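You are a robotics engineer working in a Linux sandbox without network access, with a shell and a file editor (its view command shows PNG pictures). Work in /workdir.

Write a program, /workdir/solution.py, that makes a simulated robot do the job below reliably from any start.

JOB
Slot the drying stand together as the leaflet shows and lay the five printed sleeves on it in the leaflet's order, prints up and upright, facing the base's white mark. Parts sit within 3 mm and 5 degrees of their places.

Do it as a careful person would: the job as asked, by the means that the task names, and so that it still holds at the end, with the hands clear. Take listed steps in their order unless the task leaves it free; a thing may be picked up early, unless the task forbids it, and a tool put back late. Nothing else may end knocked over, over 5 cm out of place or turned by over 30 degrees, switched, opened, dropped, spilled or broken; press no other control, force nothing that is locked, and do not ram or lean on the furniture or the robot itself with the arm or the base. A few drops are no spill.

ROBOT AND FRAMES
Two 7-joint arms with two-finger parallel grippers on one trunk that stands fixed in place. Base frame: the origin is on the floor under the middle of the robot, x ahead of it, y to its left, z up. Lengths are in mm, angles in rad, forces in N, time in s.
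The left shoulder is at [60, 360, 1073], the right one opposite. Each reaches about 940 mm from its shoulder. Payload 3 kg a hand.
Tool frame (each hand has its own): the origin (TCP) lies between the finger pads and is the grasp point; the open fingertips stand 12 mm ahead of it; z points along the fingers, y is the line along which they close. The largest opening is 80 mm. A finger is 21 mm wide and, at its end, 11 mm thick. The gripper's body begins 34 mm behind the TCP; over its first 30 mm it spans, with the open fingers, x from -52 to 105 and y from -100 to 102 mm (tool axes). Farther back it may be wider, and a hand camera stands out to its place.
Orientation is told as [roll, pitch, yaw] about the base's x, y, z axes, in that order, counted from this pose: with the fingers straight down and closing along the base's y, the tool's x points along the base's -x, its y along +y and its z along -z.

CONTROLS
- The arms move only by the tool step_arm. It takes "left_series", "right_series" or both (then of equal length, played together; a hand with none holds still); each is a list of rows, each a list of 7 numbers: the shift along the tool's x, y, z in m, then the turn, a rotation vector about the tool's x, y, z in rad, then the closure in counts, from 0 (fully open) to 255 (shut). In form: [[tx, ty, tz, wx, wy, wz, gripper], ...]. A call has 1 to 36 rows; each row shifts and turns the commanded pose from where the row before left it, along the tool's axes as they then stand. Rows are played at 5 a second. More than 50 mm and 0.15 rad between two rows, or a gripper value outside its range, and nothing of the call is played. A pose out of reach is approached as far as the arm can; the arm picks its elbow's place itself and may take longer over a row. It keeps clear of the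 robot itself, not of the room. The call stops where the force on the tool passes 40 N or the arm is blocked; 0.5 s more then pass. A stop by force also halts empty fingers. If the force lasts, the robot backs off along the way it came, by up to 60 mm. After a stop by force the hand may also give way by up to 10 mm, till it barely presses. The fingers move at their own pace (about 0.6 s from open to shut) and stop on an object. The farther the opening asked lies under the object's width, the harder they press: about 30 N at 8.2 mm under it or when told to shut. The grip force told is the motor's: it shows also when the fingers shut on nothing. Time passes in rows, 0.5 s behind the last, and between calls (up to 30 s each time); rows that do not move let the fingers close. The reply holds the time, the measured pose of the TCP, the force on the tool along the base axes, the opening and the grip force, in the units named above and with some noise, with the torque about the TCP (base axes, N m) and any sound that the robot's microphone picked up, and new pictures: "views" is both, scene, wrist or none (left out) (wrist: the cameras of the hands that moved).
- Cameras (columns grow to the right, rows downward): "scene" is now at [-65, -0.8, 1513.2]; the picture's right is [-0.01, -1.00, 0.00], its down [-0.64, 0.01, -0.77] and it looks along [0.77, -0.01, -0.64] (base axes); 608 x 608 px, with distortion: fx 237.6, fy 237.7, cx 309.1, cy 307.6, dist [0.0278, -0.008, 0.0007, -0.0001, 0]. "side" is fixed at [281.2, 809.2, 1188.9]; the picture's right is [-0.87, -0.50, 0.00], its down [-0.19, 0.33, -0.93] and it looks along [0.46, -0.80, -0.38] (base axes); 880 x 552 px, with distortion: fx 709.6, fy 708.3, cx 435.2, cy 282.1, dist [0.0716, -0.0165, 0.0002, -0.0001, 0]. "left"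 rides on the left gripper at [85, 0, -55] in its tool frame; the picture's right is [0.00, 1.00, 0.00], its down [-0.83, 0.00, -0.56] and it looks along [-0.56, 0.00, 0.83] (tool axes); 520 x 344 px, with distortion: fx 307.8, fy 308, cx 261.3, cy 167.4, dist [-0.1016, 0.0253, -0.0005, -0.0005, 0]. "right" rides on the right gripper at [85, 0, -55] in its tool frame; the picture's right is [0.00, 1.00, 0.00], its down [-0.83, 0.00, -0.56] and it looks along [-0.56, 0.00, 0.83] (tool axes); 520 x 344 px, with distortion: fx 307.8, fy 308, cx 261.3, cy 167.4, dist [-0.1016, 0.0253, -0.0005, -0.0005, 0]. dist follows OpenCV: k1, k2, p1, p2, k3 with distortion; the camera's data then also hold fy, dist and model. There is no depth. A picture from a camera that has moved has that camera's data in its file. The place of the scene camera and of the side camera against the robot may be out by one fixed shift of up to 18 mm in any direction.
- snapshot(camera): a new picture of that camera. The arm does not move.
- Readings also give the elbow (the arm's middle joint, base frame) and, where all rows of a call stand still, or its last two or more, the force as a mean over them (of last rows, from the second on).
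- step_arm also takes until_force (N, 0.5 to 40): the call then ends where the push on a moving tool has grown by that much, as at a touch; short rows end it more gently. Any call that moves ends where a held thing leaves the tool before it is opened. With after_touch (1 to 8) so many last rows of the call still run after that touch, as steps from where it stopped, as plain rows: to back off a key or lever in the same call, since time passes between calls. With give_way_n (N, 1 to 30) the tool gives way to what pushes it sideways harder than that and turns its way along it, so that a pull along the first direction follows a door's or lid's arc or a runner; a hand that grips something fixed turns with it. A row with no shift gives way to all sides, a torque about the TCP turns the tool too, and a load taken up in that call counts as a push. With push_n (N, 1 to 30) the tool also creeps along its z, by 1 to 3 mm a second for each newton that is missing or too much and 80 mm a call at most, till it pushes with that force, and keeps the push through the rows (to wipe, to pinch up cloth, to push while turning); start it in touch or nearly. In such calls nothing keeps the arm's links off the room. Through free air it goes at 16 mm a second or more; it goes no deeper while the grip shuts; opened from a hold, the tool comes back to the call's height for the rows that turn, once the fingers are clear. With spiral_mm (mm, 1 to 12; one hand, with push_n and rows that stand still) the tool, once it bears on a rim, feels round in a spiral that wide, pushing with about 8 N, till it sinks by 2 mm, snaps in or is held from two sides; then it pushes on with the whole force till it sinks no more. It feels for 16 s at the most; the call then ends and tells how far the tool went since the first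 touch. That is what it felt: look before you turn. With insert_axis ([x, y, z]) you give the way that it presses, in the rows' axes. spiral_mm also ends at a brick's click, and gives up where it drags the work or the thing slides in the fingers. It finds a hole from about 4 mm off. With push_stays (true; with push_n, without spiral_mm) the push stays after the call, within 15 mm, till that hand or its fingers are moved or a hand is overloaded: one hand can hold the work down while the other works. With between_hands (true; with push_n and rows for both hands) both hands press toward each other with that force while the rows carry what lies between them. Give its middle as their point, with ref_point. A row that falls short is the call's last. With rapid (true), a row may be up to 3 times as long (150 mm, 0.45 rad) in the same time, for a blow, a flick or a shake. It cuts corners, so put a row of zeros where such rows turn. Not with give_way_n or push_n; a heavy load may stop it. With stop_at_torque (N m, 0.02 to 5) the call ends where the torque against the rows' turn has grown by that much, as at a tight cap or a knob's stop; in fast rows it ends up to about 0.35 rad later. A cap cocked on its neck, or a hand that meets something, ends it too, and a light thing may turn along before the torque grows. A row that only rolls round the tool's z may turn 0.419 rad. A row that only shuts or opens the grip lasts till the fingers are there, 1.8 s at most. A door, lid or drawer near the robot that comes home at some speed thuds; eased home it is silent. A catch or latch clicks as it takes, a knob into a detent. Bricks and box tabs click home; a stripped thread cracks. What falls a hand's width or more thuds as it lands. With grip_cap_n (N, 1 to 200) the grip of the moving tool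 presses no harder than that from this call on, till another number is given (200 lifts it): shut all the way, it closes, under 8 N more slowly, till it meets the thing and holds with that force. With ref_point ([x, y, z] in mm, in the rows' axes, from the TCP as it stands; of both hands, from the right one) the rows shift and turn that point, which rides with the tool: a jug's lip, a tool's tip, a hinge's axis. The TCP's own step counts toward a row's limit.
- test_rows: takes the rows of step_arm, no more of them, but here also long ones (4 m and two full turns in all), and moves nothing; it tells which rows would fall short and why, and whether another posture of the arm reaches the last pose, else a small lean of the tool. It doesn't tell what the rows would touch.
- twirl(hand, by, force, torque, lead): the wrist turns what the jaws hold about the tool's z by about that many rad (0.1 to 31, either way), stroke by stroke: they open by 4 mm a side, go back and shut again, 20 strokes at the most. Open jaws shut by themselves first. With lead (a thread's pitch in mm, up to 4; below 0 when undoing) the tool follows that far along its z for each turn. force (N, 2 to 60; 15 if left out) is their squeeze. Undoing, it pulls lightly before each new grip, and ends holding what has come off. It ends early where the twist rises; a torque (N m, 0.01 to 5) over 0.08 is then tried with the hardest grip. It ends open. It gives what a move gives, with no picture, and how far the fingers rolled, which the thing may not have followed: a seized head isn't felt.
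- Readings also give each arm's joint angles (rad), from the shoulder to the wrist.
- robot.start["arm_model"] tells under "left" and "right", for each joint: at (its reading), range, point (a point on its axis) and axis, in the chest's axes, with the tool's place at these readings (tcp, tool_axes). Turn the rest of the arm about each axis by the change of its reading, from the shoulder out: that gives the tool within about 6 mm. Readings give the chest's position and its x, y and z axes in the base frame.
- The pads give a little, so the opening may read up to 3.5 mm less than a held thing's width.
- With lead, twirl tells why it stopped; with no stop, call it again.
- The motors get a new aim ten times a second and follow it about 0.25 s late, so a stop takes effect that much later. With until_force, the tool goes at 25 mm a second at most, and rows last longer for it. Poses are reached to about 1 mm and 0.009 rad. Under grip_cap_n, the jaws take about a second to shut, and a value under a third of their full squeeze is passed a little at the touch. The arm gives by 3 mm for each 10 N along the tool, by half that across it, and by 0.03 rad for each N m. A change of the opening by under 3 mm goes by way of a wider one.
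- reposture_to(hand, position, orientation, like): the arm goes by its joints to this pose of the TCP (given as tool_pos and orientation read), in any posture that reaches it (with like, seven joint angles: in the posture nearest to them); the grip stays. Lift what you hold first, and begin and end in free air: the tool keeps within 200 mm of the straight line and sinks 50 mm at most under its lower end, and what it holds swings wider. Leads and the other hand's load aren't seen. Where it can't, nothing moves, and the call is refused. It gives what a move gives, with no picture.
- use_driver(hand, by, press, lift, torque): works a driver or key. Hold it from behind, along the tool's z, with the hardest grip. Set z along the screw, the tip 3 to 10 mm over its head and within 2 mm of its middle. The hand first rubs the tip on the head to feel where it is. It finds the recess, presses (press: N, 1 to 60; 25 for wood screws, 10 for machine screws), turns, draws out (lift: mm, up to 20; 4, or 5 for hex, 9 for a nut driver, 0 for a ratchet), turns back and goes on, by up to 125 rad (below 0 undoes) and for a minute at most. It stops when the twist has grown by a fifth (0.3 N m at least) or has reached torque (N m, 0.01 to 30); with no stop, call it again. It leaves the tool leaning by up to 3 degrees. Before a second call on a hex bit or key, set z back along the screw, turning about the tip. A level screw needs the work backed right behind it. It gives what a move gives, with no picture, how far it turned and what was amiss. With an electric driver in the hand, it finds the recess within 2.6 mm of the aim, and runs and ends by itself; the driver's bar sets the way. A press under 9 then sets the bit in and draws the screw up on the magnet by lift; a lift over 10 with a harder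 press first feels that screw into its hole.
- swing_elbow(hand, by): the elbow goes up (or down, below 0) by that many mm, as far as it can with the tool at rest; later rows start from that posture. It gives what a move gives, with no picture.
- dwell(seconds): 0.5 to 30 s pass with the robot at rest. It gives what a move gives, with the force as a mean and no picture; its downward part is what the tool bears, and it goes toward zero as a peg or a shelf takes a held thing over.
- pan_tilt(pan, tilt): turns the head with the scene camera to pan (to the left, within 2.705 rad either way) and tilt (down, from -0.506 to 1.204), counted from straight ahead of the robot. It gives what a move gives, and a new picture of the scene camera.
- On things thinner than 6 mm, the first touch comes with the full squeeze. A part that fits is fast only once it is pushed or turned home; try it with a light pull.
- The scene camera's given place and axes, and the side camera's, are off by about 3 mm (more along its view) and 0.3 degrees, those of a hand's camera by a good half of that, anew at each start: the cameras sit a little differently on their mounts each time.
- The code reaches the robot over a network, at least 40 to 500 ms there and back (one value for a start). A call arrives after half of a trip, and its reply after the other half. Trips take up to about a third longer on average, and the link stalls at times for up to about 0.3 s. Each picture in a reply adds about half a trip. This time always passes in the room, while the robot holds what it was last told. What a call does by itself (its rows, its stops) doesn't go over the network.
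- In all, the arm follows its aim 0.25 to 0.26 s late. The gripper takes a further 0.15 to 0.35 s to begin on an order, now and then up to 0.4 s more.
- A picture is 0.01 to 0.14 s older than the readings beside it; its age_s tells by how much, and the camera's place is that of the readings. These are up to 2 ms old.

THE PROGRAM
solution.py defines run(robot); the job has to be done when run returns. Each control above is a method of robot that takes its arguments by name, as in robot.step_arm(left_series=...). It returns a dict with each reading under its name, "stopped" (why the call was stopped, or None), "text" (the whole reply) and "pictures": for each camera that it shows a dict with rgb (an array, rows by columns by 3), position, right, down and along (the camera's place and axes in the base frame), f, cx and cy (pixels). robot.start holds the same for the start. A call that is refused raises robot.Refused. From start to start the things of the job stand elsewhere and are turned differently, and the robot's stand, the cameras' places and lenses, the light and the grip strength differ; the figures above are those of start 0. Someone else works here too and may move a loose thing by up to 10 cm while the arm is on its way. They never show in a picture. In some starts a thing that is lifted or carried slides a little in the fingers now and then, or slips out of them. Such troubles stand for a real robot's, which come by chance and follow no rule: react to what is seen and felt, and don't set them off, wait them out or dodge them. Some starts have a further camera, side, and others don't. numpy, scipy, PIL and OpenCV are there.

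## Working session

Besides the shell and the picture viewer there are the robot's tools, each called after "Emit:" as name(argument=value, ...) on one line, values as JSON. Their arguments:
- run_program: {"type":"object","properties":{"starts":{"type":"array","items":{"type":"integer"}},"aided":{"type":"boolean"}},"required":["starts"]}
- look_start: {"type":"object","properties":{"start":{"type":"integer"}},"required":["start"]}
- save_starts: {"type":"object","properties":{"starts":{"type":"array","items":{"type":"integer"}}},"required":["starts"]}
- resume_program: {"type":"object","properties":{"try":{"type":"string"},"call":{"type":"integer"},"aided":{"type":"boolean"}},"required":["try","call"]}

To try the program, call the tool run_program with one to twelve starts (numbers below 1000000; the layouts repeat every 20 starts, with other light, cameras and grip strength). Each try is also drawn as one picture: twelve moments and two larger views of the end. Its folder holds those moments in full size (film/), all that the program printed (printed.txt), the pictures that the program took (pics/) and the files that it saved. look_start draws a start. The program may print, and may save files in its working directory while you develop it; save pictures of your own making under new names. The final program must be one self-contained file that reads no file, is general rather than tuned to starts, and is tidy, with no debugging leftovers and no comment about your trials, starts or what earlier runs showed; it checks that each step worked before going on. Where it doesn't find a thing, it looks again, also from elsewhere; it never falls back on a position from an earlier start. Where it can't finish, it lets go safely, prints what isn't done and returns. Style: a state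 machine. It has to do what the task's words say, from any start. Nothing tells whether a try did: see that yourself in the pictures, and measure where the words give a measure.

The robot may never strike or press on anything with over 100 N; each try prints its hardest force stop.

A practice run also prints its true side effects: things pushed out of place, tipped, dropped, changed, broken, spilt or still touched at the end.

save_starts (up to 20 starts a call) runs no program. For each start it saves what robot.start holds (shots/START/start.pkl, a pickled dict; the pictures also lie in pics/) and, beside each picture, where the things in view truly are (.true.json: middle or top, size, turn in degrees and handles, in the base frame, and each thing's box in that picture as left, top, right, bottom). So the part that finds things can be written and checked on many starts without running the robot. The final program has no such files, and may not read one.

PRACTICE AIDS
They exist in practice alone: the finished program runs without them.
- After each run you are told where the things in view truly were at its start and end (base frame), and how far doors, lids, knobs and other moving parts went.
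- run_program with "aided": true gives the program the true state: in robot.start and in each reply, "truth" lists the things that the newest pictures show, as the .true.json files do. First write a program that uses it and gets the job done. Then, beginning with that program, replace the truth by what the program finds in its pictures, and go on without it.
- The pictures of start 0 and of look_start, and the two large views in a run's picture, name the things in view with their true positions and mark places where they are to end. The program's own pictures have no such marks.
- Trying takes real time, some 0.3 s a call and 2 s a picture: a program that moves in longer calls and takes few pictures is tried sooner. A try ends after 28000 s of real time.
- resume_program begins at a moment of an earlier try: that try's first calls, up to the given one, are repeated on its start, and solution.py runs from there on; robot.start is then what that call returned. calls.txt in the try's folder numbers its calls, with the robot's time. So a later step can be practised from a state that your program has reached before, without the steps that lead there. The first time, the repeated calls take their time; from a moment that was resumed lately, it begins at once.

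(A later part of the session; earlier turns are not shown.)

```bash
cd /workdir; awk '/INJECT/{f=1} f' runs/036_start163/log.txt | grep -v "best_fit\|truth\|NEW" | cut -c1-230 | sed -n 1,95p
```

```text
   INJECT flip purple
     #350 right n=15 to [ 710.4 -305.8 1001.5] err [1.1 0.3 1.1] [-0.2  -0.22  0.06] F[0.4, 1.1, -0.7] open 43.3 g18.7    
     #351 right n=15 to [ 643.6 -165.2 1012.6] err [-2.3  0.5 -0.1] [ 0.27  0.07 -0.08] F[-0.1, 0.3, -0.6] open 43.3 g18.9    
     #352 right n=12 to [ 590.2  -52.7 1021.5] err [ 0.4 -2.1 -0.9] [ 0.06 -0.13  0.01] F[0.2, -0.1, -0.9] open 43.3 g18.9    
     #353 left n=8 to [ 395.   305.3 1055.9] err [ 1.3 -0.5 -1.3] [ 0.56  0.29 -0.24] F[0.4, -0.6, 0.0] open 57.9 g0.0    
     swing [-134.1  360.8 1334.1] [-138.6, 331.3, 1329.5] [-0.042 -0.908  0.278  2.988  0.257  0.656 -0.543] [-0.02 -0.    0.02 -0.    0.03  0.   -0.02] 623.0
     #355 left n=5 to [ 441.9  258.5 1040.8] err [-0.4  0.6  0.7] [ 0.04  0.02 -0.3 ] F[-0.4, 0.3, -0.7] open 57.9 g0.0    
     swing [ -59.4  395.1 1373.3] [-68.3, 349.0, 1375.9] [ 0.115 -0.646  0.309  2.971  0.869  0.194 -1.265] [ 0.01  0.   -0.01  0.   -0.02 -0.    0.02] 626.5
     #357 left n=2 to [ 460.6  239.8 1034.7] err [-0.5 -0.1 -0.2] [0.1  0.04 0.06] F[0.1, 0.1, 0.4] open 57.9 g0.1    
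     swing [   2.2  412.8 1391.8] [-22.5, 351.1, 1389.7] [ 0.202 -0.494  0.284  2.841  1.468  0.124 -1.923] [-0.02 -0.    0.02 -0.    0.01  0.01 -0.01] 629.4
     #359 left n=15 to [601.3  99.5 989.2] err [ 0.6 -0.  -0.8] [-0.07  0.05 -0.23] F[1.0, -1.5, 0.0] open 57.9 g0.1    
     #360 left n=1 to [610.7  90.2 986.2] err [-0.9 -0.5  0.5] [0.19 0.06 0.28] F[1.4, 0.7, -0.6] open 57.9 g0.0    
     #361 left n=3 to [610.7 -19.8 986. ] err [2.1 0.3 1. ] [ 0.13  0.   -0.02] F[-0.1, -0.6, 0.7] open 57.9 g0.0    
     #362 left n=1 to [610.7 -24.8 986. ] err [-0.9 -0.2 -0.5] [0.19 0.   0.05] F[-0.3, 0.6, -0.4] open 57.9 g0.1    
     #363 left n=1 to [610.7 -24.8 986. ] err [-0.9 -0.2 -0.4] [0.13 0.   0.15] F[0.3, 1.2, -0.5] open 57.9 g0.1    
     #364 left n=9 to [610.7 -49.8 986. ] err [-1.2  0.6  0.3] [0.13 0.   0.15] F[-0.4, 0.6, 0.9] open 57.9 g0.0 {'until_force': 5}   
     #365 left n=3 to [610.2 -49.6 986.1] err [-0.2  0.4 -0. ] [-0.21 -0.06 -0.  ] F[1.7, 0.3, 0.2] open 43.2 g19.2    
     #366 right n=3 to [ 590.6  -54.8 1020.6] err [-0.4  0.5  0. ] [-0.    0.11  0.06] F[-0.9, 0.3, -0.1] open 55.3 g0.0    
     #367 right n=9 to [ 590.6 -184.8 1020.5] err [1.5 1.5 1.3] [-0.06  0.11  0.16] F[0.0, -0.1, -0.2] open 55.3 g0.1    
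     #368 right n=15 to [ 406.6 -317.4 1061.5] err [-1.1 -0.4  0. ] [-0.12  0.09  0.06] F[0.1, -0.2, 0.2] open 55.3 g0.0    
     #369 right n=2 to [ 381.8 -335.3 1066.8] err [-0.9  0.1 -0.3] [ 0.13 -0.05 -0.06] F[-0.4, 0.4, -0.2] open 55.3 g0.1    
     swing [ -30.5 -404.1 1381.8] [-28.7, -355.8, 1385.4] [-0.047 -0.532 -0.009  2.578  0.23   1.377  0.108] [-0.01 -0.    0.01  0.    0.    0.   -0.01] 653.0
     #371 right n=5 to [ 320. -380. 1080.] err [ 0.6  0.1 -0.2] [ 0.   -0.23  0.17] F[0.4, 0.7, -0.3] open 55.3 g0.1    
     #372 left n=15 to [588.3  47.6 976. ] err [-1.7 -0.6 -1. ] [-0.41 -0.06  0.13] F[-0.7, -1.1, -0.1] open 43.2 g19.0    
     #373 left n=1 to [586.9  54.1 975.4] err [-0.3  0.4  0.8] [ 0.44 -0.16 -0.19] F[-0.9, -0.3, -0.1] open 43.2 g19.2    
     #374 left n=1 to [585.4  60.6 974.7] err [ 1.1  0.4 -0.7] [-0.36  0.22  0.37] F[0.3, -0.2, -0.5] open 43.2 g19.2    
     #375 left n=1 to [584.   67.1 974. ] err [-0.8 -0.7 -0. ] [ 0.1  -0.13 -0.38] F[-0.1, 0.5, 0.3] open 43.2 g18.9    
     swing [ 136.5  164.6 1323.2] [185.7, 302.6, 1370.3] [ 0.421  0.173  0.021  2.222 -1.866  0.213  1.531] [ 0.02  0.   -0.02 -0.    0.01  0.   -0.  ] 670.7
     #377 left n=16 to [562.1 164.3 963.9] err [-0.3 -0.4  0.3] [-0.04  0.12  0.22] F[-0.5, -0.2, -0.4] open 43.2 g19.1    
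     #378 left n=10 to [554.9 196.7 800. ] err [0.2 1.  1.5] [ 0.15 -0.27 -0.02] F[0.3, -0.3, 0.9] open 43.2 g19.0    
     #379 left n=3 to [555.1 197.7 801.5] err [-0.   0.2 -0.4] [-0.02  0.16  0.  ] F[-0.5, 0.5, 0.3] open 60.4 g0.0    
     #380 left n=2 to [554.9 196.7 860. ] err [ 0.  -0.1  0.3] [ 0.2   0.06 -0.02] F[0.0, 0.9, -0.4] open 60.4 g0.1    
   SETBACK carry: injected flip
RECOVER purple call=380 t=680.5 wall=449
     #381 left n=3 to [554.9 196.6 860.3] err [ 0.  -0.2 -0.1] [-0.08  0.07 -0.  ] F[0.6, -0.3, 0.8] open 65.9 g0.1    
     #382 left n=4 to [554.9 196.5 895.3] err [-0.2 -0.9 -1.1] [-0.08  0.07 -0.  ] F[0.8, 0.3, 0.5] open 65.9 g0.1    
     #383 right n=3 to [ 320.6 -379.9 1079.8] err [-0.1  0.3 -0.1] [-0.23  0.11 -0.  ] F[0.0, 0.9, -0.2] open 61.4 g0.0    
CHOOSE purple call=383 t=685.2 wall=450
FIND purple call=383 t=685.2 wall=450
     #385 left n=12 to [ 510.5  227.7 1004.8] err [-0.8  0.1 -0.3] [-0.24 -0.01 -0.34] F[0.3, 0.9, 0.2] open 80.0 g0.0    
     #386 left n=1 to [ 509.7  227.8 1004.5] err [ 0.1  0.1 -0.1] [0.   0.   0.23] F[-0.7, -0.5, 0.1] open 80.0 g0.0    
     #388 left n=8 to [ 553.4  281.3 1013.6] err [ 0.3  0.3 -0.4] [-0.03  0.17  0.46] F[-0.5, 0.2, 0.7] open 80.0 g0.0    
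     #389 left n=1 to [ 553.7  281.6 1013.2] err [-0.1 -0.1  0. ] [ 0.04 -0.11  0.16] F[0.5, -0.4, -0.9] open 80.0 g0.0    
     #391 left n=15 to [ 517.6  159.4 1013.6] err [-0.3  0.3 -0.1] [ 0.28 -0.1   0.14] F[0.4, 0.8, 0.0] open 80.0 g0.1    
     #392 left n=1 to [ 517.3  159.7 1013.5] err [-0.1  0.2 -0.2] [ 0.    0.   -0.23] F[0.2, -0.6, -0.2] open 80.0 g0.0    
     #394 left n=11 to [ 573.2  209.3 1066.5] err [ 0.7 -1.3 -0.1] [-0.12 -0.05 -0.08] F[0.0, -0.5, -0.4] open 80.0 g0.1    
     #395 left n=1 to [ 573.9  208.  1066.4] err [ 0.1 -0.1 -0.2] [0.02 0.05 0.11] F[0.6, 0.4, -0.5] open 80.0 g0.0    
   stand (598.8,-50.6,767.3|-90.8,0.0) 0.84
   sought purple (567.3,216.6,762.8|-129.5,173.6) 0.98 653
   gone []
CHOOSE purple call=395 t=703.4 wall=484
PLAN purple call=395 t=703.4 wall=484
   plan purple left pass grip [ 0.  -0.  -1.5] [[-1.0, 0.0, 0.0], [0.0, 0.0, 1.0]] 53 slack [210, 90]
PICK purple call=396 t=703.4 wall=491
     #397 left n=15 to [563.8 214.4 962.1] err [-0.1  1.   0.1] [ 0.08 -0.08 -0.2 ] F[0.6, 0.2, 0.9] open 52.7 g0.0    
     #398 left n=8 to [560.4 216.6 823.9] err [-0.4 -1.1 -1.1] [-0.03  0.04  0.1 ] F[-0.5, -0.4, -0.1] open 52.7 g0.0    
     #399 left n=1 to [560.  215.5 822.8] err [ 0.  0. -0.] [ 0. -0. -0.] F[-0.2, -1.0, 0.8] open 52.7 g0.2    
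   refit purple [-0.09 -0.01 0.18|0.15 0.04 -0.01] 0.94
     #400 left n=9 to [565.5 216.7 778.5] err [ 0.5 -0.1  0.7] [0.09 0.12 0.11] F[0.3, -0.1, 0.3] open 52.7 g0.1 {'until_force': 5}   
     #401 left n=1 to [565.5 216.7 778.5] err [ 0.1  0.1 -0.4] [0.09 0.12 0.11] F[-0.1, 0.1, -0.1] open 52.7 g0.1    
     #402 left n=5 to [567.2 216.7 764.1] err [-0.3 -0.6  4.9] [0.02 0.03 0.1 ] F[-1.2, 0.5, 0.3] open 52.7 g0.1 {'until_force': 5} stopped in row 5 (left hand): the force on the tool changed by as much as was asked; the commanded
     #403 left n=3 to [566.9 216.1 769. ] err [-0.6 -0.2  0.8] [-0.03 -0.12  0.05] F[-0.2, -0.5, 2.4] open 43.2 g18.9    
     #404 left n=4 to [566.9 216.1 794. ] err [-1.4  0.8 -0.8] [ 0.04 -0.04  0.06] F[0.5, 0.7, 0.0] open 43.2 g19.4    
CARRY purple call=404 t=740.7 wall=499
     #405 left n=15 to [574.3 153.4 986.5] err [-1.   1.2  1.2] [-0.27 -0.05 -0.67] F[0.1, -0.7, 0.5] open 43.2 g19.0    
     #406 left n=16 to [586.4  58.9 996.3] err [ 1.5 -0.5  0.2] [0.13 0.09 0.33] F[-0.1, 0.5, -0.6] open 43.2 g19.3    
     #407 left n=15 to [ 598.4  -35.6 1006. ] err [ 0.8  2.1 -2.2] [-0.03 -0.33  0.32] F[0.4, -0.6, -0.6] open 43.2 g19.3    
     #408 left n=1 to [ 599.2  -41.9 1006.7] err [-0.7 -0.3  1.5] [-0.15  0.22  0.03] F[0.4, 0.0, -1.1] open 43.2 g19.0    
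     #410 right n=15 to [ 566.1 -195.7 1140.8] err [-0.1  1.4 -1.1] [-0.03  0.17  0.21] F[-0.3, 0.5, 0.3] open 80.1 g0.1    
     #411 right n=2 to [ 598.8 -171.1 1149. ] err [ 1.3 -0.7 -0.1] [-0.42 -0.11 -0.03] F[-1.0, -0.2, 0.4] open 80.1 g0.1    
ALIGN purple call=411 t=759.3 wall=510
     #412 right n=1 to [ 599.7 -171.6 1148.9] err [ 0.2 -0.2 -0.4] [-0.02 -0.03 -0.13] F[0.4, -0.7, -0.2] open 80.1 g0.1    
     #413 left n=1 to [ 599.1  -41.9 1006.9] err [-0.4 -0.9  1.1] [-0.1   0.19 -0.02] F[0.1, 0.1, -0.6] open 43.2 g19.0    
   held purple moved [0.89 0.03 0.81|-0.53 0.81 -179.76] 0.91 [[0.97, 281.43], [0.68, 47.0]]
PLAN purple call=413 t=761.4 wall=514
     #414 right n=7 to [ 484.5 -257.4 1120.5] err [-0.1  0.2 -1.1] [ 0.11 -0.17 -0.36] F[-0.4, 0.4, 0.0] open 80.1 g0.1    
     #415 right n=10 to [ 320. -380. 1080.] err [-0.5 -0.2  1.8] [0.17 0.   0.17] F[0.3, 0.4, -0.5] open 80.1 g0.1    
   plan purple right  grip [46.  0.  7.] [[1.0, -0.0, -0.0], [-0.0, 0.0, -1.0]] 53 slack [129, 233]
PICK purple call=416 t=767.8 wall=518
     #417 right n=15 to [ 493.7 -256.  1057.8] err [-0.4 -0.1 -1.8] [-0.22  0.25  0.28] F[-0.4, -0.2, -0.2] open 53.5 g0.1    
     #418 right n=7 to [ 575.  -198.  1046.6] err [ 1.4 -0.2  0.2] [ 0.18  0.13 -0.24] F[-1.6, 0.0, -0.4] open 53.5 g0.0    
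     #419 right n=3 to [ 575.4 -118.  1047.2] err [ 0.4 -0.4  1.6] [ 0.18  0.13 -0.24] F[0.2, -0.4, -0.6] open 53.5 g0.1    
     #420 right n=1 to [ 575.8 -118.4 1048.8] err [-0.2  0.1  0. ] [-0.06 -0.11 -0.13] F[0.1, 0.5, -0.8] open 53.5 g0.1    
     #421 left n=1 to [ 599.1  -41.9 1006.9] err [-0.5 -1.1  1.1] [-0.1   0.19 -0.08] F[0.2, 0.4, 0.3] open 43.2 g19.0    
   held purple moved [-0.19 0.29 -0.40|4.16 0.25 0.09] 0.84 [[0.86, 314.0], [0.94, 48.0]]
     #422 right n=10 to [ 576.5  -69.6 1048. ] err [-2.   0.1 -0.1] [-0.45 -0.29  0.2 ] F[-0.3, -0.7, -0.4] open 53.5 g0.0 {'until_force': 5}   
     #423 right n=1 to [ 576.5  -69.6 1048. ] err [ 0.5 -0.  -0.3] [ 0.07 -0.29  0.17] F[-0.8, 0.4, 0.2] open 53.5 g0.2    
     #424 right n=5 to [ 575.8  -57.6 1047.6] err [ 0.7 -0.1 -1. ] [ 0.07 -0.29  0.17] F[-0.1, 0.7, 0.3] open 53.5 g0.1 {'until_force': 5}   
     #425 right n=3 to [ 576.   -57.6 1047.4] err [ 0.5 -0.1 -0.8] [ 0.05 -0.23  0.08] F[0.8, -0.1, -0.5] open 43.2 g18.9    
     #426 left n=3 to [ 599.1  -41.9 1006.9] err [-0.5 -1.   1.1] [-0.1   0.19 -0.08] F[0.1, -0.7, -0.2] open 55.1 g0.0    
     #427 left n=9 to [ 599.1   88.1 1006.9] err [-0.8 -1.2  1.3] [-0.04  0.19 -0.12] F[-0.6, -0.2, 0.2] open 55.1 g0.1    
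CARRY purple call=427 t=790.0 wall=531
     #428 left n=15 to [ 408.6  286.7 1057.2] err [-0.3 -0.5 -0.6] [-0.15 -0.24  0.23] F[-1.1, -0.3, -0.2] open 55.1 g0.1    
     #429 left n=7 to [ 320.  380. 1080.] err [0.6 1.  2.3] [-0.   -0.11 -0.4 ] F[0.6, 0.1, -0.6] open 55.1 g0.1    
     #430 right n=15 to [ 585.4  -73.3 1035.7] err [ 0.   0.3 -1.1] [0.14 0.1  0.08] F[-0.1, 0.1, 0.3] open 43.2 g19.2    
```

```bash
cd /workdir && for s in 161 162 163 164 180; do echo == $s; grep -v "best_fit\|truth\|NEW" runs/036_start$s/log.txt | grep -B9 -m1 "not arrived" | cut -c1-200; done; echo; grep -v "best_fit\|truth\|NEW" runs/036_start163/log.txt | awk '/not arrived/{n++} n>=1 && n<5' | cut -c1-190 | head -60
```

```text
== 161
     #339 right n=3 to [ 596.2 -278.4  762.9] err [ 0.1  0.2 -0.1] [ 0.02 -0.13  0.14] F[0.1, -0.2, -0.8] open 42.9 g14.3    
     #340 right n=4 to [ 596.2 -278.4  787.9] err [-0.1  0.6 -1.2] [ 0.02 -0.13  0.14] F[0.2, 0.5, -1.0] open 42.9 g14.3    
CARRY purple call=340 t=678.6 wall=445
   INJECT flip purple
     #341 right n=15 to [ 558.8 -197.2 1001.1] err [-0.2  0.9 -0.7] [-0.02 -0.16  0.57] F[-0.2, -0.6, 0.3] open 42.9 g13.5    
     #342 right n=16 to [ 496.5  -62.3 1012.5] err [ 1.2 -0.5  0.7] [-0.   -0.08 -0.24] F[0.4, -0.6, 0.4] open 42.9 g13.6    
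     #343 right n=11 to [ 450.8   36.7 1020.9] err [0.4 1.1 0. ] [-0.34  0.11 -0.45] F[-0.1, -0.4, -0.3] open 42.9 g13.8    
     #344 left n=5 to [ 343.3  348.1 1063.4] err [ 1.8 -0.2  1.8] [-0.12  0.24 -0.4 ] F[0.4, 0.5, -0.1] open 57.9 g0.1    
     #345 left n=14 to [ 412.7  259.4 1021.4] err [-44.1  56.1  27. ] [11.86 23.39 34.31] F[0.2, 1.2, -0.1] open 57.9 g0.2    
   SETBACK carry: the left arm has not arrived: None
== 162
     #425 left n=1 to [507.7 287.7 970.8] err [-0.2 -0.3 -0.1] [ 0.32 -0.27  0.26] F[-0.8, 0.1, 0.0] open 43.3 g12.7    
     #426 left n=1 to [507.4 294.6 970.2] err [ 0.5  0.5 -0.7] [-0.27  0.19  0.01] F[0.1, 0.5, -0.1] open 43.3 g11.8    
     #427 left n=1 to [507.2 301.5 969.7] err [-0.7  0.5  0.2] [ 0.12 -0.26 -0.16] F[0.2, 0.7, -0.7] open 43.3 g12.2    
     #428 left n=1 to [506.9 308.4 969.1] err [-0.1 -3.  -0.7] [ 0.48 -0.8  -2.59] F[-0.3, 0.1, 0.3] open 43.3 g12.0    
     #429 left n=2 to [506.6 315.3 968.5] err [ 0.2 -8.4 -1.4] [ 2.07 -2.25 -6.37] F[-0.5, -0.5, 0.4] open 43.3 g12.8    
     #430 left n=3 to [506.4 322.2 967.9] err [ -0.7 -13.1  -2. ] [  3.32  -3.46 -10.64] F[-0.2, -0.1, 0.1] open 43.3 g11.4    
     #431 left n=1 to [506.4 322.2 967.9] err [ -0.4 -11.5  -1.7] [ 2.78 -3.5  -9.76] F[0.5, -0.6, 0.9] open 43.3 g11.5    
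     #432 left n=3 to [506.1 329.1 967.4] err [ -0.3 -16.5  -2.5] [  4.59  -4.58 -13.87] F[0.0, 0.0, -0.8] open 43.3 g12.2    
     #433 left n=1 to [506.1 329.1 967.4] err [ -0.9 -14.7  -3.4] [  4.12  -4.56 -13.4 ] F[-0.6, 0.3, 0.0] open 43.3 g12.7    
   SETBACK carry: the left arm has not arrived: None
== 163
     #480 left n=7 to [609.9 157.3 969.2] err [-0.2  0.5 -0.7] [-0.22 -0.01  0.21] F[-1.1, -0.3, -0.1] open 43.2 g18.5    
     #481 left n=1 to [609.9 166.6 968.4] err [ 0.1 -0.  -0.6] [ 0.21 -0.14 -0.19] F[0.4, 0.7, 0.2] open 43.2 g19.1    
     #482 left n=1 to [609.9 175.9 967.6] err [ 0.1 -8.2  0.4] [ 0.35 -2.86 -4.15] F[0.6, -0.6, 0.0] open 43.2 g19.1    
     swung [ 240.2  263.7 1326.1] [240.2, 263.7, 1326.1] [ 0.534  0.433 -0.099  1.724  2.824 -0.579 -2.974] t: 903.8
left_tool_pos: [610.0, 167.7, 968.0]
left_orientation: [0.26, -0.407, -0.571]
left_force: [
     #484 left n=2 to [609.9 185.2 966.8] err [  0.  -16.2   0.9] [ 0.56 -5.54 -7.14] F[-0.8, 0.6, -0.1] open 43.2 g19.0    
     #485 left n=1 to [609.9 185.2 966.8] err [ -0.7 -13.6  -1.2] [ 0.   -5.62 -6.63] F[0.2, -0.6, 0.0] open 43.2 g19.0    
   SETBACK carry: the left arm has not arrived: None
== 164
     #493 right n=10 to [ 725.2 -250.4  777.1] err [ 0.5  0.2 -0.9] [-0.47 -0.14 -0.27] F[0.5, 0.2, 0.4] open 53.0 g0.1 {'until_force': 5}   
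     #494 right n=1 to [ 725.2 -250.4  777.1] err [ 0.5 -0.3 -0.6] [ 0.16 -0.03  0.24] F[0.1, -0.8, 0.5] open 53.0 g0.1    
     #495 right n=5 to [ 725.1 -250.4  762.6] err [ 0.4  0.  -0.1] [ 0.05 -0.03  0.24] F[0.4, 0.4, 0.5] open 53.0 g0.0 {'until_force': 5}   
     #496 right n=3 to [ 725.2 -250.4  762.6] err [ 0.4 -0.1 -0.3] [ 0.15 -0.14  0.18] F[0.7, 0.4, 0.9] open 43.2 g10.0    
     #497 right n=4 to [ 725.2 -250.4  787.6] err [ 0.1 -0.1 -0.9] [ 0.15 -0.02  0.18] F[-0.6, 0.1, 0.5] open 43.2 g10.2    
CARRY orange call=497 t=839.8 wall=617
   INJECT flip orange
     #498 right n=15 to [ 709.3 -160.2 1001.2] err [-0.3  0.5 -0.1] [0.13 0.09 0.1 ] F[-0.8, -0.1, -0.1] open 43.2 g10.4    
     #499 right n=15 to [ 682.8   -9.7 1012.6] err [  22.3 -130.    -9.7] [ -9.2  -33.37  53.78] F[0.3, -0.2, -1.2] open 43.2 g10.2    
   SETBACK carry: the right arm has not arrived: None
== 180
     #501 right n=10 to [ 842.3 -346.3  777.4] err [ 0.5 -0.6 -1.9] [-0.15 -0.13 -0.13] F[-0.1, 0.5, 0.0] open 52.8 g0.0 {'until_force': 5}   
     #502 right n=1 to [ 842.3 -346.3  777.4] err [ 0.4 -0.6 -0.3] [-0.15 -0.13 -0.13] F[0.4, 0.0, 0.0] open 52.8 g0.1    
     #503 right n=5 to [ 842.3 -346.3  762.9] err [ 0.4 -0.5 -0.4] [-0.15 -0.13 -0.02] F[0.8, 0.1, 1.2] open 52.8 g0.1 {'until_force': 5}   
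     #504 right n=3 to [ 842.4 -346.4  762.8] err [ 0.1 -0.3 -0.8] [-0.11 -0.1  -0.13] F[-0.6, -0.1, 0.4] open 42.8 g20.2    
     #505 right n=4 to [ 842.4 -346.4  787.8] err [ 0.1 -0.1 -1. ] [-0.11 -0.1  -0.13] F[-0.6, 0.0, -0.4] open 42.8 g20.2    
CARRY purple call=505 t=1075.2 wall=723
   INJECT flip purple
     #506 right n=9 to [ 831.8 -317.6  997.5] err [-1.4 -0.7 -0.3] [0.18 0.15 0.25] F[-0.2, 0.0, -0.8] open 42.8 g20.1    
     #507 right n=15 to [ 778.3 -173.2 1009. ] err [  52.1 -145.2  -11.7] [  9.04 -39.54  60.48] F[-1.1, -0.4, 0.2] open 42.8 g20.2    
   SETBACK carry: the right arm has not arrived: None

   SETBACK carry: the left arm has not arrived: None
RECOVER green call=485 t=906.1 wall=603
     #486 right n=3 to [ 320.2 -379.2 1079.6] err [0.  0.3 0.2] [-0.11  0.11  0.51] F[-0.1, 0.4, -0.2] open 61.2 g0.1    
CARRY green call=486 t=907.9 wall=604
     #487 left n=1 to [609.5 177.9 966.2] err [ -1.3 -12.5  -1.4] [-0.13 -4.79 -5.97] F[-0.1, -0.4, -0.9] open 43.2 g19.3    
     #488 left n=1 to [609.5 177.9 966.2] err [ -1.4 -12.   -1.1] [-0.11 -4.79 -5.45] F[1.2, -0.1, 0.3] open 43.2 g19.4    
   SETBACK carry: the left arm has not arrived: None
RECOVER green call=488 t=909.9 wall=605
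     #489 right n=3 to [ 320.2 -379.2 1079.6] err [0.  0.3 0.2] [-0.11  0.11  0.51] F[0.1, 0.4, 0.6] open 67.2 g0.0    
     #490 left n=3 to [609.5 177.6 996.1] err [ -4.6 -10.7   1.3] [-0.06 -4.72 -5.36] F[0.4, 0.9, -0.5] open 43.2 g19.3    
CARRY green call=490 t=913.6 wall=607
     #491 left n=1 to [609.2 171.6 965.6] err [ 0.4 -6.6 -0.5] [-0.01 -2.24 -2.43] F[0.4, 0.1, -0.6] open 43.2 g18.8    
     #493 right n=13 to [ 564.6   45.1 1250.2] err [-3.1  0.6  1.5] [-0.05  0.36  0.39] F[-0.7, -0.3, 0.4] open 79.8 g0.1    
ALIGN green call=493 t=919.5 wall=610
     #494 right n=1 to [ 561.5   45.7 1251.7] err [ 0.2  0.8 -0.7] [-0.02  0.08 -0.06] F[0.3, -0.7, -0.2] open 79.8 g0.1    
     #495 left n=1 to [609.4 168.2 965.3] err [-0.  -3.1 -0.5] [-0.   -1.07 -1.11] F[0.1, 0.3, -0.2] open 43.2 g19.5    
   held green moved [0.81 -0.24 -0.36|0.03 -1.22 -179.89] 0.84 [[0.91, 55.1], [0.95, 42.0]]
PLAN green call=495 t=921.6 wall=613
   SETBACK plan: the green cannot be taken to its place
RECOVER green call=495 t=921.6 wall=613
     #496 right n=3 to [ 561.5   45.7 1251.7] err [ 0.2  0.7 -0.7] [-0.02  0.08 -0.06] F[0.1, -0.5, -0.4] open 79.8 g0.1    
     #497 right n=4 to [ 561.5   45.3 1286.7] err [ 0.6 -0.1 -2.3] [ 0.15 -0.09 -0.11] F[-0.4, -0.6, -0.4] open 79.8 g0.1    
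     #498 left n=3 to [609.4 168.2 995.3] err [-1.6 -3.1  0.4] [-0.05 -1.04 -1.13] F[1.2, 0.1, -0.4] open 43.2 g19.2    
     #499 right n=14 to [ 320. -380. 1080.] err [ 0.2 -0.3 -2. ] [-0.    0.11  0.11] F[-0.4, 0.5, 0.4] open 79.8 g0.2    
CARRY green call=499 t=930.9 wall=618
     #500 left n=1 to [609.8 166.1 995.3] err [-1.5 -0.7  0. ] [-0.09 -1.7   1.64] F[0.5, -1.2, 0.7] open 43.2 g20.2    
     #501 left n=2 to [611.  165.5 995. ] err [-2.5  0.3 -2.6] [-0.23 -2.2   3.5 ] F[0.1, 0.2, 0.5] open 43.2 g18.8    
     #502 left n=2 to [612.2 165.  994.7] err [-3.6  1.4 -4.4] [-1.07 -3.39  4.11] F[0.1, -0.2, 0.9] open 43.2 g19.0    
     #503 left n=2 to [613.3 164.4 994.4] err [-5.1  1.8 -4.2] [-1.57 -4.62  7.74] F[0.4, -0.8, 0.3] open 43.2 g19.3    
     #504 left n=3 to [614.5 163.9 994.2] err [-6.3  3.  -6.2] [-2.37 -5.44 10.93] F[0.2, 0.5, -0.2] open 43.2 g19.3    
     #505 left n=4 to [615.7 163.4 993.9] err [-8.4  3.9 -6.5] [-3.34 -6.8  14.08] F[0.1, -1.0, -0.2] open 43.2 g18.8    
     #506 left n=4 to [616.9 162.8 993.6] err [-9.4  4.3 -7.3] [-4.53 -8.06 17.9 ] F[0.1, 0.5, -1.1] open 43.2 g18.7    
     #507 left n=1 to [616.9 162.8 993.6] err [-9.7  5.  -8.7] [-4.47 -7.98 15.81] F[0.1, 0.2, -0.8] open 43.2 g19.1    
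   SETBACK carry: the left arm has not arrived: None
RECOVER green call=507 t=941.3 wall=625
     #508 right n=3 to [ 320.2 -380.3 1078. ] err [0.6 0.4 0. ] [ 0.  0. -0.] F[0.4, 0.1, 0.7] open 79.8 g0.1    
     #509 left n=3 to [ 616.5  163.  1023.3] err [-11.8   5.8 -30.1] [-4.39 -8.12 15.05] F[0.0, -0.1, -0.3] open 43.2 g19.1    
CARRY green call=509 t=943.9 wall=627
     #510 left n=1 to [ 611.9  165.3 1007.5] err [ -7.3   3.2 -15.7] [-3.05 -5.47 10.42] F[0.6, -0.5, -0.3] open 43.2 g18.6    
     #511 left n=1 to [ 611.9  165.3 1007.5] err [ -7.3   3.1 -15.6] [-3.08 -5.45  9.9 ] F[-0.2, -0.5, 0.1] open 43.2 g19.1    
   SETBACK carry: the left arm has not arrived: None
RECOVER green call=511 t=945.9 wall=628
     #512 right n=3 to [ 320.2 -380.3 1078. ] err [0.6 0.4 0. ] [ 0.  0. -0.] F[0.3, 0.8, 0.5] open 79.8 g0.2    
     #513 left n=3 to [ 611.8  165.3 1037.4] err [ -9.7   4.3 -37.1] [-3.07 -5.96  9.85] F[-0.6, -0.3, 0.3] open 43.2 g18.9    
CARRY green call=513 t=948.5 wall=630
     #514 left n=1 to [ 608.4  166.8 1017.7] err [ -6.2   3.  -17.5] [-2.45 -4.4   9.42] F[-0.4, 0.2, -0.9] open 43.2 g19.5    
     #515 left n=1 to [ 608.4  166.8 1017.7] err [ -6.2   3.  -17.5] [-2.47 -4.38  8.9 ] F[-0.4, 0.8, 0.0] open 43.2 g18.6    
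```

```bash
cd /workdir && wc -l src/*.py && cat src/e_hand.py
```

```text
    18 src/a_head.py
    57 src/b_geometry.py
   187 src/c_shapes.py
   325 src/d_vision.py
   289 src/e_hand.py
   454 src/f_bench.py
   355 src/g_plan.py
   368 src/h_job.py
   130 src/z_debug.py
  2183 total
# ---------------------------------------------------------------------------- arms

FINGERS_DOWN = turn("y", np.pi)
CAMERA = shift(85, 0, -55) @ turn("y", -0.598) @ turn("z", np.pi / 2)
UPPER_ARM, FOREARM, WRIST_OFFSET, HAND_LENGTH = 326.6, 392.7, 88.0, 207.0
STRETCH = 708.0
HAND_BALLS = np.array([(0, -32, -12, 28), (0, 32, -12, 28), (0, -68, -69, 48), (0, 0, -69, 48), (0, 68, -69, 48),
                       (88, 0, -65, 32), (60, 0, -100, 32), (-40, 0, -57, 28),
                       (0, 0, -135, 55), (0, 0, -200, 58), (0, 0, -265, 55)], float)


class Setback(Exception):
    """A step has not worked."""


def raised(place, by):
    return shift(z=by) @ place


def vantage(target, azimuth, elevation, distance):
    """The tool pose whose camera looks at a point from that way and that far."""
    camera = shift(*target) @ turn("z", azimuth) @ turn("y", np.pi / 2 + elevation) @ turn("z", np.pi / 2)
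    return camera @ shift(z=-distance) @ inverse(CAMERA)


def ball_gap(first, second):
    spans = np.linalg.norm(first[:, None, :3] - second[None, :, :3], axis=2)
    return (spans - first[:, None, 3] - second[None, :, 3]).min()


class Linkage:
    """An arm's joints."""

    def __init__(self, model, chest):
        self.joints = list(zip(model["at"], np.array(model["point"]) + chest, np.array(model["axis"])))
        self.tool = pose(np.transpose(model["tool_axes"]), np.add(model["tcp"], chest))
        self.limits = np.transpose(model["range"])

    def chain(self, angles):
        """The tool's pose at these joint angles, and each joint's axis and place."""
        link, axes, points = np.eye(4), [], []
        for angle, (at, point, axis) in zip(angles, self.joints):
            axes.append(link[:3, :3] @ axis)
            points.append(apply(link, point))
            link = link @ shift(*point) @ from_twist(np.r_[0, 0, 0, (angle - at) * axis]) @ shift(*-point)
        return link @ self.tool, np.array(axes), np.array(points)

    def follow(self, angles, goal, free=np.ones(7), rounds=3):
        """The angles at a nearby pose, and the elbow's place.  The arm turns its free joints as little as it can."""
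        for _ in range(rounds):
            tool, axes, points = self.chain(angles)
            rates = np.vstack([np.cross(axes, tool[:3, 3] - points).T, axes.T]) * free
            step = np.linalg.pinv(rates) @ np.r_[goal[:3, 3] - tool[:3, 3], to_twist(goal @ inverse(tool))[3:]]
            angles = angles + step / max(np.abs(step).max() / 0.4, 1)
        return angles, points[3]

    def margin(self, angles, goal):
        """How far the joints are from their limits; below zero also if they do not bring the tool to the goal."""
        arrives = np.dot(apart(self.chain(angles)[0], goal), [1, 100]) < 2
        return np.min([angles - self.limits[0], self.limits[1] - angles]) if arrives else -1.0


class Hand:
    """One arm with its gripper and camera.  Both hands share one dict of the newest readings."""

    def __init__(self, robot, name, readings):
        self.robot, self.name, self.readings = robot, name, readings
        self.linkage = Linkage(readings["arm_model"][name], readings["chest position"])
        self.side = 1 if name == "left" else -1
        self.shoulder = np.array(readings["chest position"]) + [60, 360 * self.side, 0]
        self.mount, self.aim, self.width = Mount(), self.tool, self.opening
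        self.home = shift(320, 380 * self.side, 1080) @ FINGERS_DOWN
        self.load = self.hold = None
        self.span = 0.0

    @property
    def tool(self):
        lean = Rotation.from_euler("xyz", self.readings[self.name + "_orientation"]).as_matrix()
        return pose(lean, self.readings[self.name + "_tool_pos"]) @ FINGERS_DOWN

    @property
    def opening(self):
        return self.readings[self.name + "_opening"]

    @property
    def angles(self):
        return np.array(self.readings[self.name + "_joint angles"])

    @property
    def holding(self):
        return self.load is not None and self.width + 2.5 < self.opening < self.span + 3.5

    def bearing(self, point):
        return np.arctan2(point[1] - self.shoulder[1], point[0] - self.shoulder[0])

    def wrist(self, tool):
        flange = apply(tool, [0, 0, -HAND_LENGTH])
        back = self.shoulder - flange
        return flange + WRIST_OFFSET * unit(back - (back @ tool[:3, 2]) * tool[:3, 2])

    def attitude(self, tool):
        """The tool's heading, counted the way that the last joint can turn, and its lean."""
        rotation = Rotation.from_matrix((tool @ FINGERS_DOWN)[:3, :3])
        spin = 2 * np.arctan2(*rotation.as_quat()[2:])
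        middle = self.bearing(self.wrist(tool)) - self.side * np.pi / 4
        return middle + wrap(spin - middle), (Rotation.from_euler("z", -spin) * rotation).as_rotvec()

    def slack(self, tool):
        """How far within its reach the arm is at a pose, in mm."""
        wrist = self.wrist(tool)
        span = np.linalg.norm(wrist - self.shoulder)
        spin = self.attitude(tool)[0] - self.bearing(wrist) + self.side * np.pi / 4
        return min(STRETCH - span, span - 222, wrist[0] - 150, 200 * (2.7 - abs(spin)))

    def elbow(self, wrist):
        """The highest place of the elbow."""
        span = min(np.linalg.norm(wrist - self.shoulder), UPPER_ARM + FOREARM - 1)
        way = unit(wrist - self.shoulder)
        along = (span ** 2 + UPPER_ARM ** 2 - FOREARM ** 2) / (2 * span)
        return self.shoulder + along * way + np.sqrt(max(UPPER_ARM ** 2 - along ** 2, 0)) * unit(UP - way[2] * way)

    def posture(self, tool, twist=0.0):
        """The joint angles and the elbow's place at a pose, for a twist of the upper arm; with none it is highest."""
        bearing, spin = self.side * self.bearing(self.wrist(tool)), self.side * self.attitude(tool)[0]
        guess = np.array([-bearing - twist, 0.3, twist, 2.0, 0.0, 1.3, spin - bearing])
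        return self.linkage.follow(guess, tool, np.array([1, 1, 0, 1, 1, 1, 1]), rounds=10)

    def reaches(self, tool):
        """Whether the arm can take a pose with its elbow up."""
        return self.slack(tool) > 0 and self.linkage.margin(self.posture(tool)[0], tool) > 0.08

    def balls(self, tool):
        """Balls that wrap the hand and the forearm at a pose."""
        wrist = self.wrist(tool)
        forearm = np.c_[np.linspace(wrist, self.elbow(wrist), 5), np.full(5, 72)]
        return np.vstack([np.c_[apply(tool, HAND_BALLS[:, :3]), HAND_BALLS[:, 3]], forearm])

    def path(self, stations, stride=40.0, swing=0.13):
        """Poses that lead from the last order through the stations."""
        poses = [self.aim]
        for goal in stations:
            start = poses[-1]
            first, last = (np.r_[tool[:3, 3], np.hstack(self.attitude(tool))] for tool in (start, goal))
            change = last - first
            count = max(np.linalg.norm(change[:3]) / stride, (abs(change[3]) + np.linalg.norm(change[4:])) / swing, 1)
            for point in np.linspace(first, last, int(np.ceil(count)) + 1)[1:]:
                poses.append(shift(*point[:3]) @ turn("z", point[3]) @ from_twist(np.r_[0, 0, 0, point[4:]])
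                             @ FINGERS_DOWN)
        return poses

    def rows(self, poses):
        closure = int(np.clip(round((80 - self.width) * 255 / 80), 0, 255))
        steps = [to_twist(inverse(a) @ b) / [1000, 1000, 1000, 1, 1, 1] for a, b in zip(poses, poses[1:])]
        return [[*map(float, step), closure] for step in steps]

    def can_follow(self, stations):
        rows = self.rows(self.path(stations, 300.0, 0.8))
        return "every row is in reach" in self.robot.test_rows(**{self.name + "_series": rows[:36]})["text"]

    def play(self, poses, views="none", **options):
        """Runs through the poses and tells why the arm stopped short, if it did."""
        rows = self.rows(poses)
        for first in range(0, len(rows), 36):
            reply = self.robot.step_arm(**{self.name + "_series": rows[first:first + 36]}, views=views, **options)
            self.readings.update(reply)
            if reply["stopped"]:
                break
        debug.played(self, poses, options, reply)  # dbg
        # The arm's own idea of its aim drifts over long moves; after short ones the readings count for less.
        trust = 1.0 if reply["stopped"] or "push_n" in options else min(apart(poses[0], poses[-1])[0] / 60, 1.0)
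        self.aim = poses[-1]
        self.trust_readings(trust)
        if self.load is not None:
            self.load.pose = self.tool @ self.hold
        return reply["stopped"]

    def trust_readings(self, share):
        self.aim = self.aim @ from_twist(share * to_twist(inverse(self.aim) @ self.tool))

    def move(self, *stations, stride=40.0):
        stopped = self.play(self.path(stations, stride))
        if not stopped and 12 < apart(self.tool, stations[-1])[0] < 70:
            # An arm that is nearly stretched falls behind its rows.
            stopped = self.play(self.path(stations[-1:], 8))
        if self.load is not None and not self.holding:
            raise Setback(f"the {self.load.name} has left the fingers")
        if stopped or apart(self.tool, stations[-1])[0] > 12:
            raise Setback(f"the {self.name} arm has not arrived: {stopped}")

    def elbow_room(self, tool, angles, elbow):
        """How much farther the elbow may stray: outward, where the room is unknown, or aside from its highest place."""
        wrist = self.wrist(tool)
        if abs(angles[2]) > 1.5 or self.linkage.margin(angles, tool) < 0.05:
            return -1000.0
        outward = max(395, self.side * wrist[1]) - self.side * elbow[1]
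        return min(outward, 130 - np.linalg.norm(elbow - self.elbow(wrist)))

    def better_posture(self, tool, angles, elbow):
        """Joint angles that are worth changing to at a pose, or None."""
        room = self.elbow_room(tool, angles, elbow)
        if room >= 0:
            return None
        postures = [self.posture(tool, twist) for twist in (0, -0.15, 0.15, -0.3, 0.3)]
        best = max(postures, key=lambda posture: min(self.elbow_room(tool, *posture), 40))
        return best[0] if self.elbow_room(tool, *best) > room + 25 else None

    def fly(self, stations):
        """A long move through free air.  The elbow drifts as the hand turns, and is put back before it strays."""
        poses, angles, leg = self.path(stations, 40.0, 0.12), self.angles, []
        for last, tool in zip(poses, poses[1:]):
            angles, elbow = self.linkage.follow(angles, tool)
            leg.append(tool)
            vertical = abs(unit(tool[:3, 3] - last[:3, 3])[2]) >= 0.95
            strays = not vertical and self.better_posture(tool, angles, elbow) is not None
            if strays or len(leg) == 15 or tool is poses[-1]:
                self.move(*leg, stride=45)
                if strays:
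                    self.right_elbow()
                angles, leg = self.angles, []

    def right_elbow(self):
        """Takes a better posture where the hand is, if there is one."""
        elbow = np.array(self.readings[self.name + "_elbow"])
        with contextlib.suppress(self.robot.Refused):
            if self.elbow(self.wrist(self.tool))[2] - elbow[2] > 50:
                self.readings.update(self.robot.swing_elbow(hand=self.name, by=300))
                debug.say("  swung", elbow, self.readings[self.name + "_elbow"], self.angles, self.readings["text"][:100])  # dbg
            angles = self.better_posture(self.tool, *self.linkage.follow(self.angles, self.tool))
            if angles is not None:
                self.readings.update(self.robot.reposture_to(
                    hand=self.name, position=self.readings[self.name + "_tool_pos"],
                    orientation=self.readings[self.name + "_orientation"], like=angles.tolist()))
                debug.say("  swing", elbow, self.readings[self.name + "_elbow"], self.angles, (angles - self.angles).round(2), self.readings["t"])  # dbg
        self.trust_readings(1.0)

    def settle(self, goal, within):
        """Goes to a pose and corrects what the readings show to be left over."""
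        for _ in range(5):
            self.move(goal, stride=15)
            distance, angle = apart(self.tool, goal)
            if distance < within and angle < within / 130:
                break
            self.trust_readings(0.6)

    def feel(self, goal, force, stride=3.0):
        """Creeps toward a pose till it is there or meets something; tells whether it met something."""
        return bool(self.play(self.path([goal], stride, 0.03), until_force=force))

    def jaws(self, width):
        self.width = width
        self.play([self.aim] * 4)

    def close_in(self, body, grip):
        """Brings the open fingers down on both sides of a body; tells whether they get there."""
        tool = body.pose @ grip.tool
        if self.feel(tool @ shift(z=-grip.overlap - 4), 5, stride=5):
            return False
        self.settle(tool @ shift(z=-grip.overlap - 4), within=1.0)
        if self.feel(tool, 5) and apply(inverse(self.tool), tool[:3, 3])[2] > grip.overlap - 2:
            return False
        aside = apply(inverse(self.tool), tool[:3, 3])[1]
        if abs(aside) > 1.2:
            self.trust_readings(1.0)
            self.move(self.aim @ shift(y=aside))
        return True

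    def grasp(self, body, grip):
        """Shuts the fingers on a body, which centres it between them."""
        self.jaws(max(grip.span - (5.0 if body.shape is SLEEVE else 9.0), 0))
        x, _, z = apply(inverse(self.tool) @ body.pose, grip.held[:3, 3])
        self.load, self.hold, self.span = body, shift(x, 0, z) @ inverse(grip.held), grip.span
        body.pose = self.tool @ self.hold

    def release(self, width):
        self.load = None
        self.jaws(width)

    def let_go(self):
        """Opens the fingers a little and draws them back from whatever they are at."""
        self.release(min(max(self.width, self.opening + 6), 80))
        if apart(self.tool, self.home)[0] > 20:
            self.play(self.path([self.aim @ shift(z=-35)], 10))

    def look(self, other):
        self.play([self.aim] * 2, views="wrist")
        blockers = gripper(self.tool, self.opening)[:2] + gripper(other.tool, other.opening)
        return View(self.readings["pictures"][self.name], self.mount, blockers)
```

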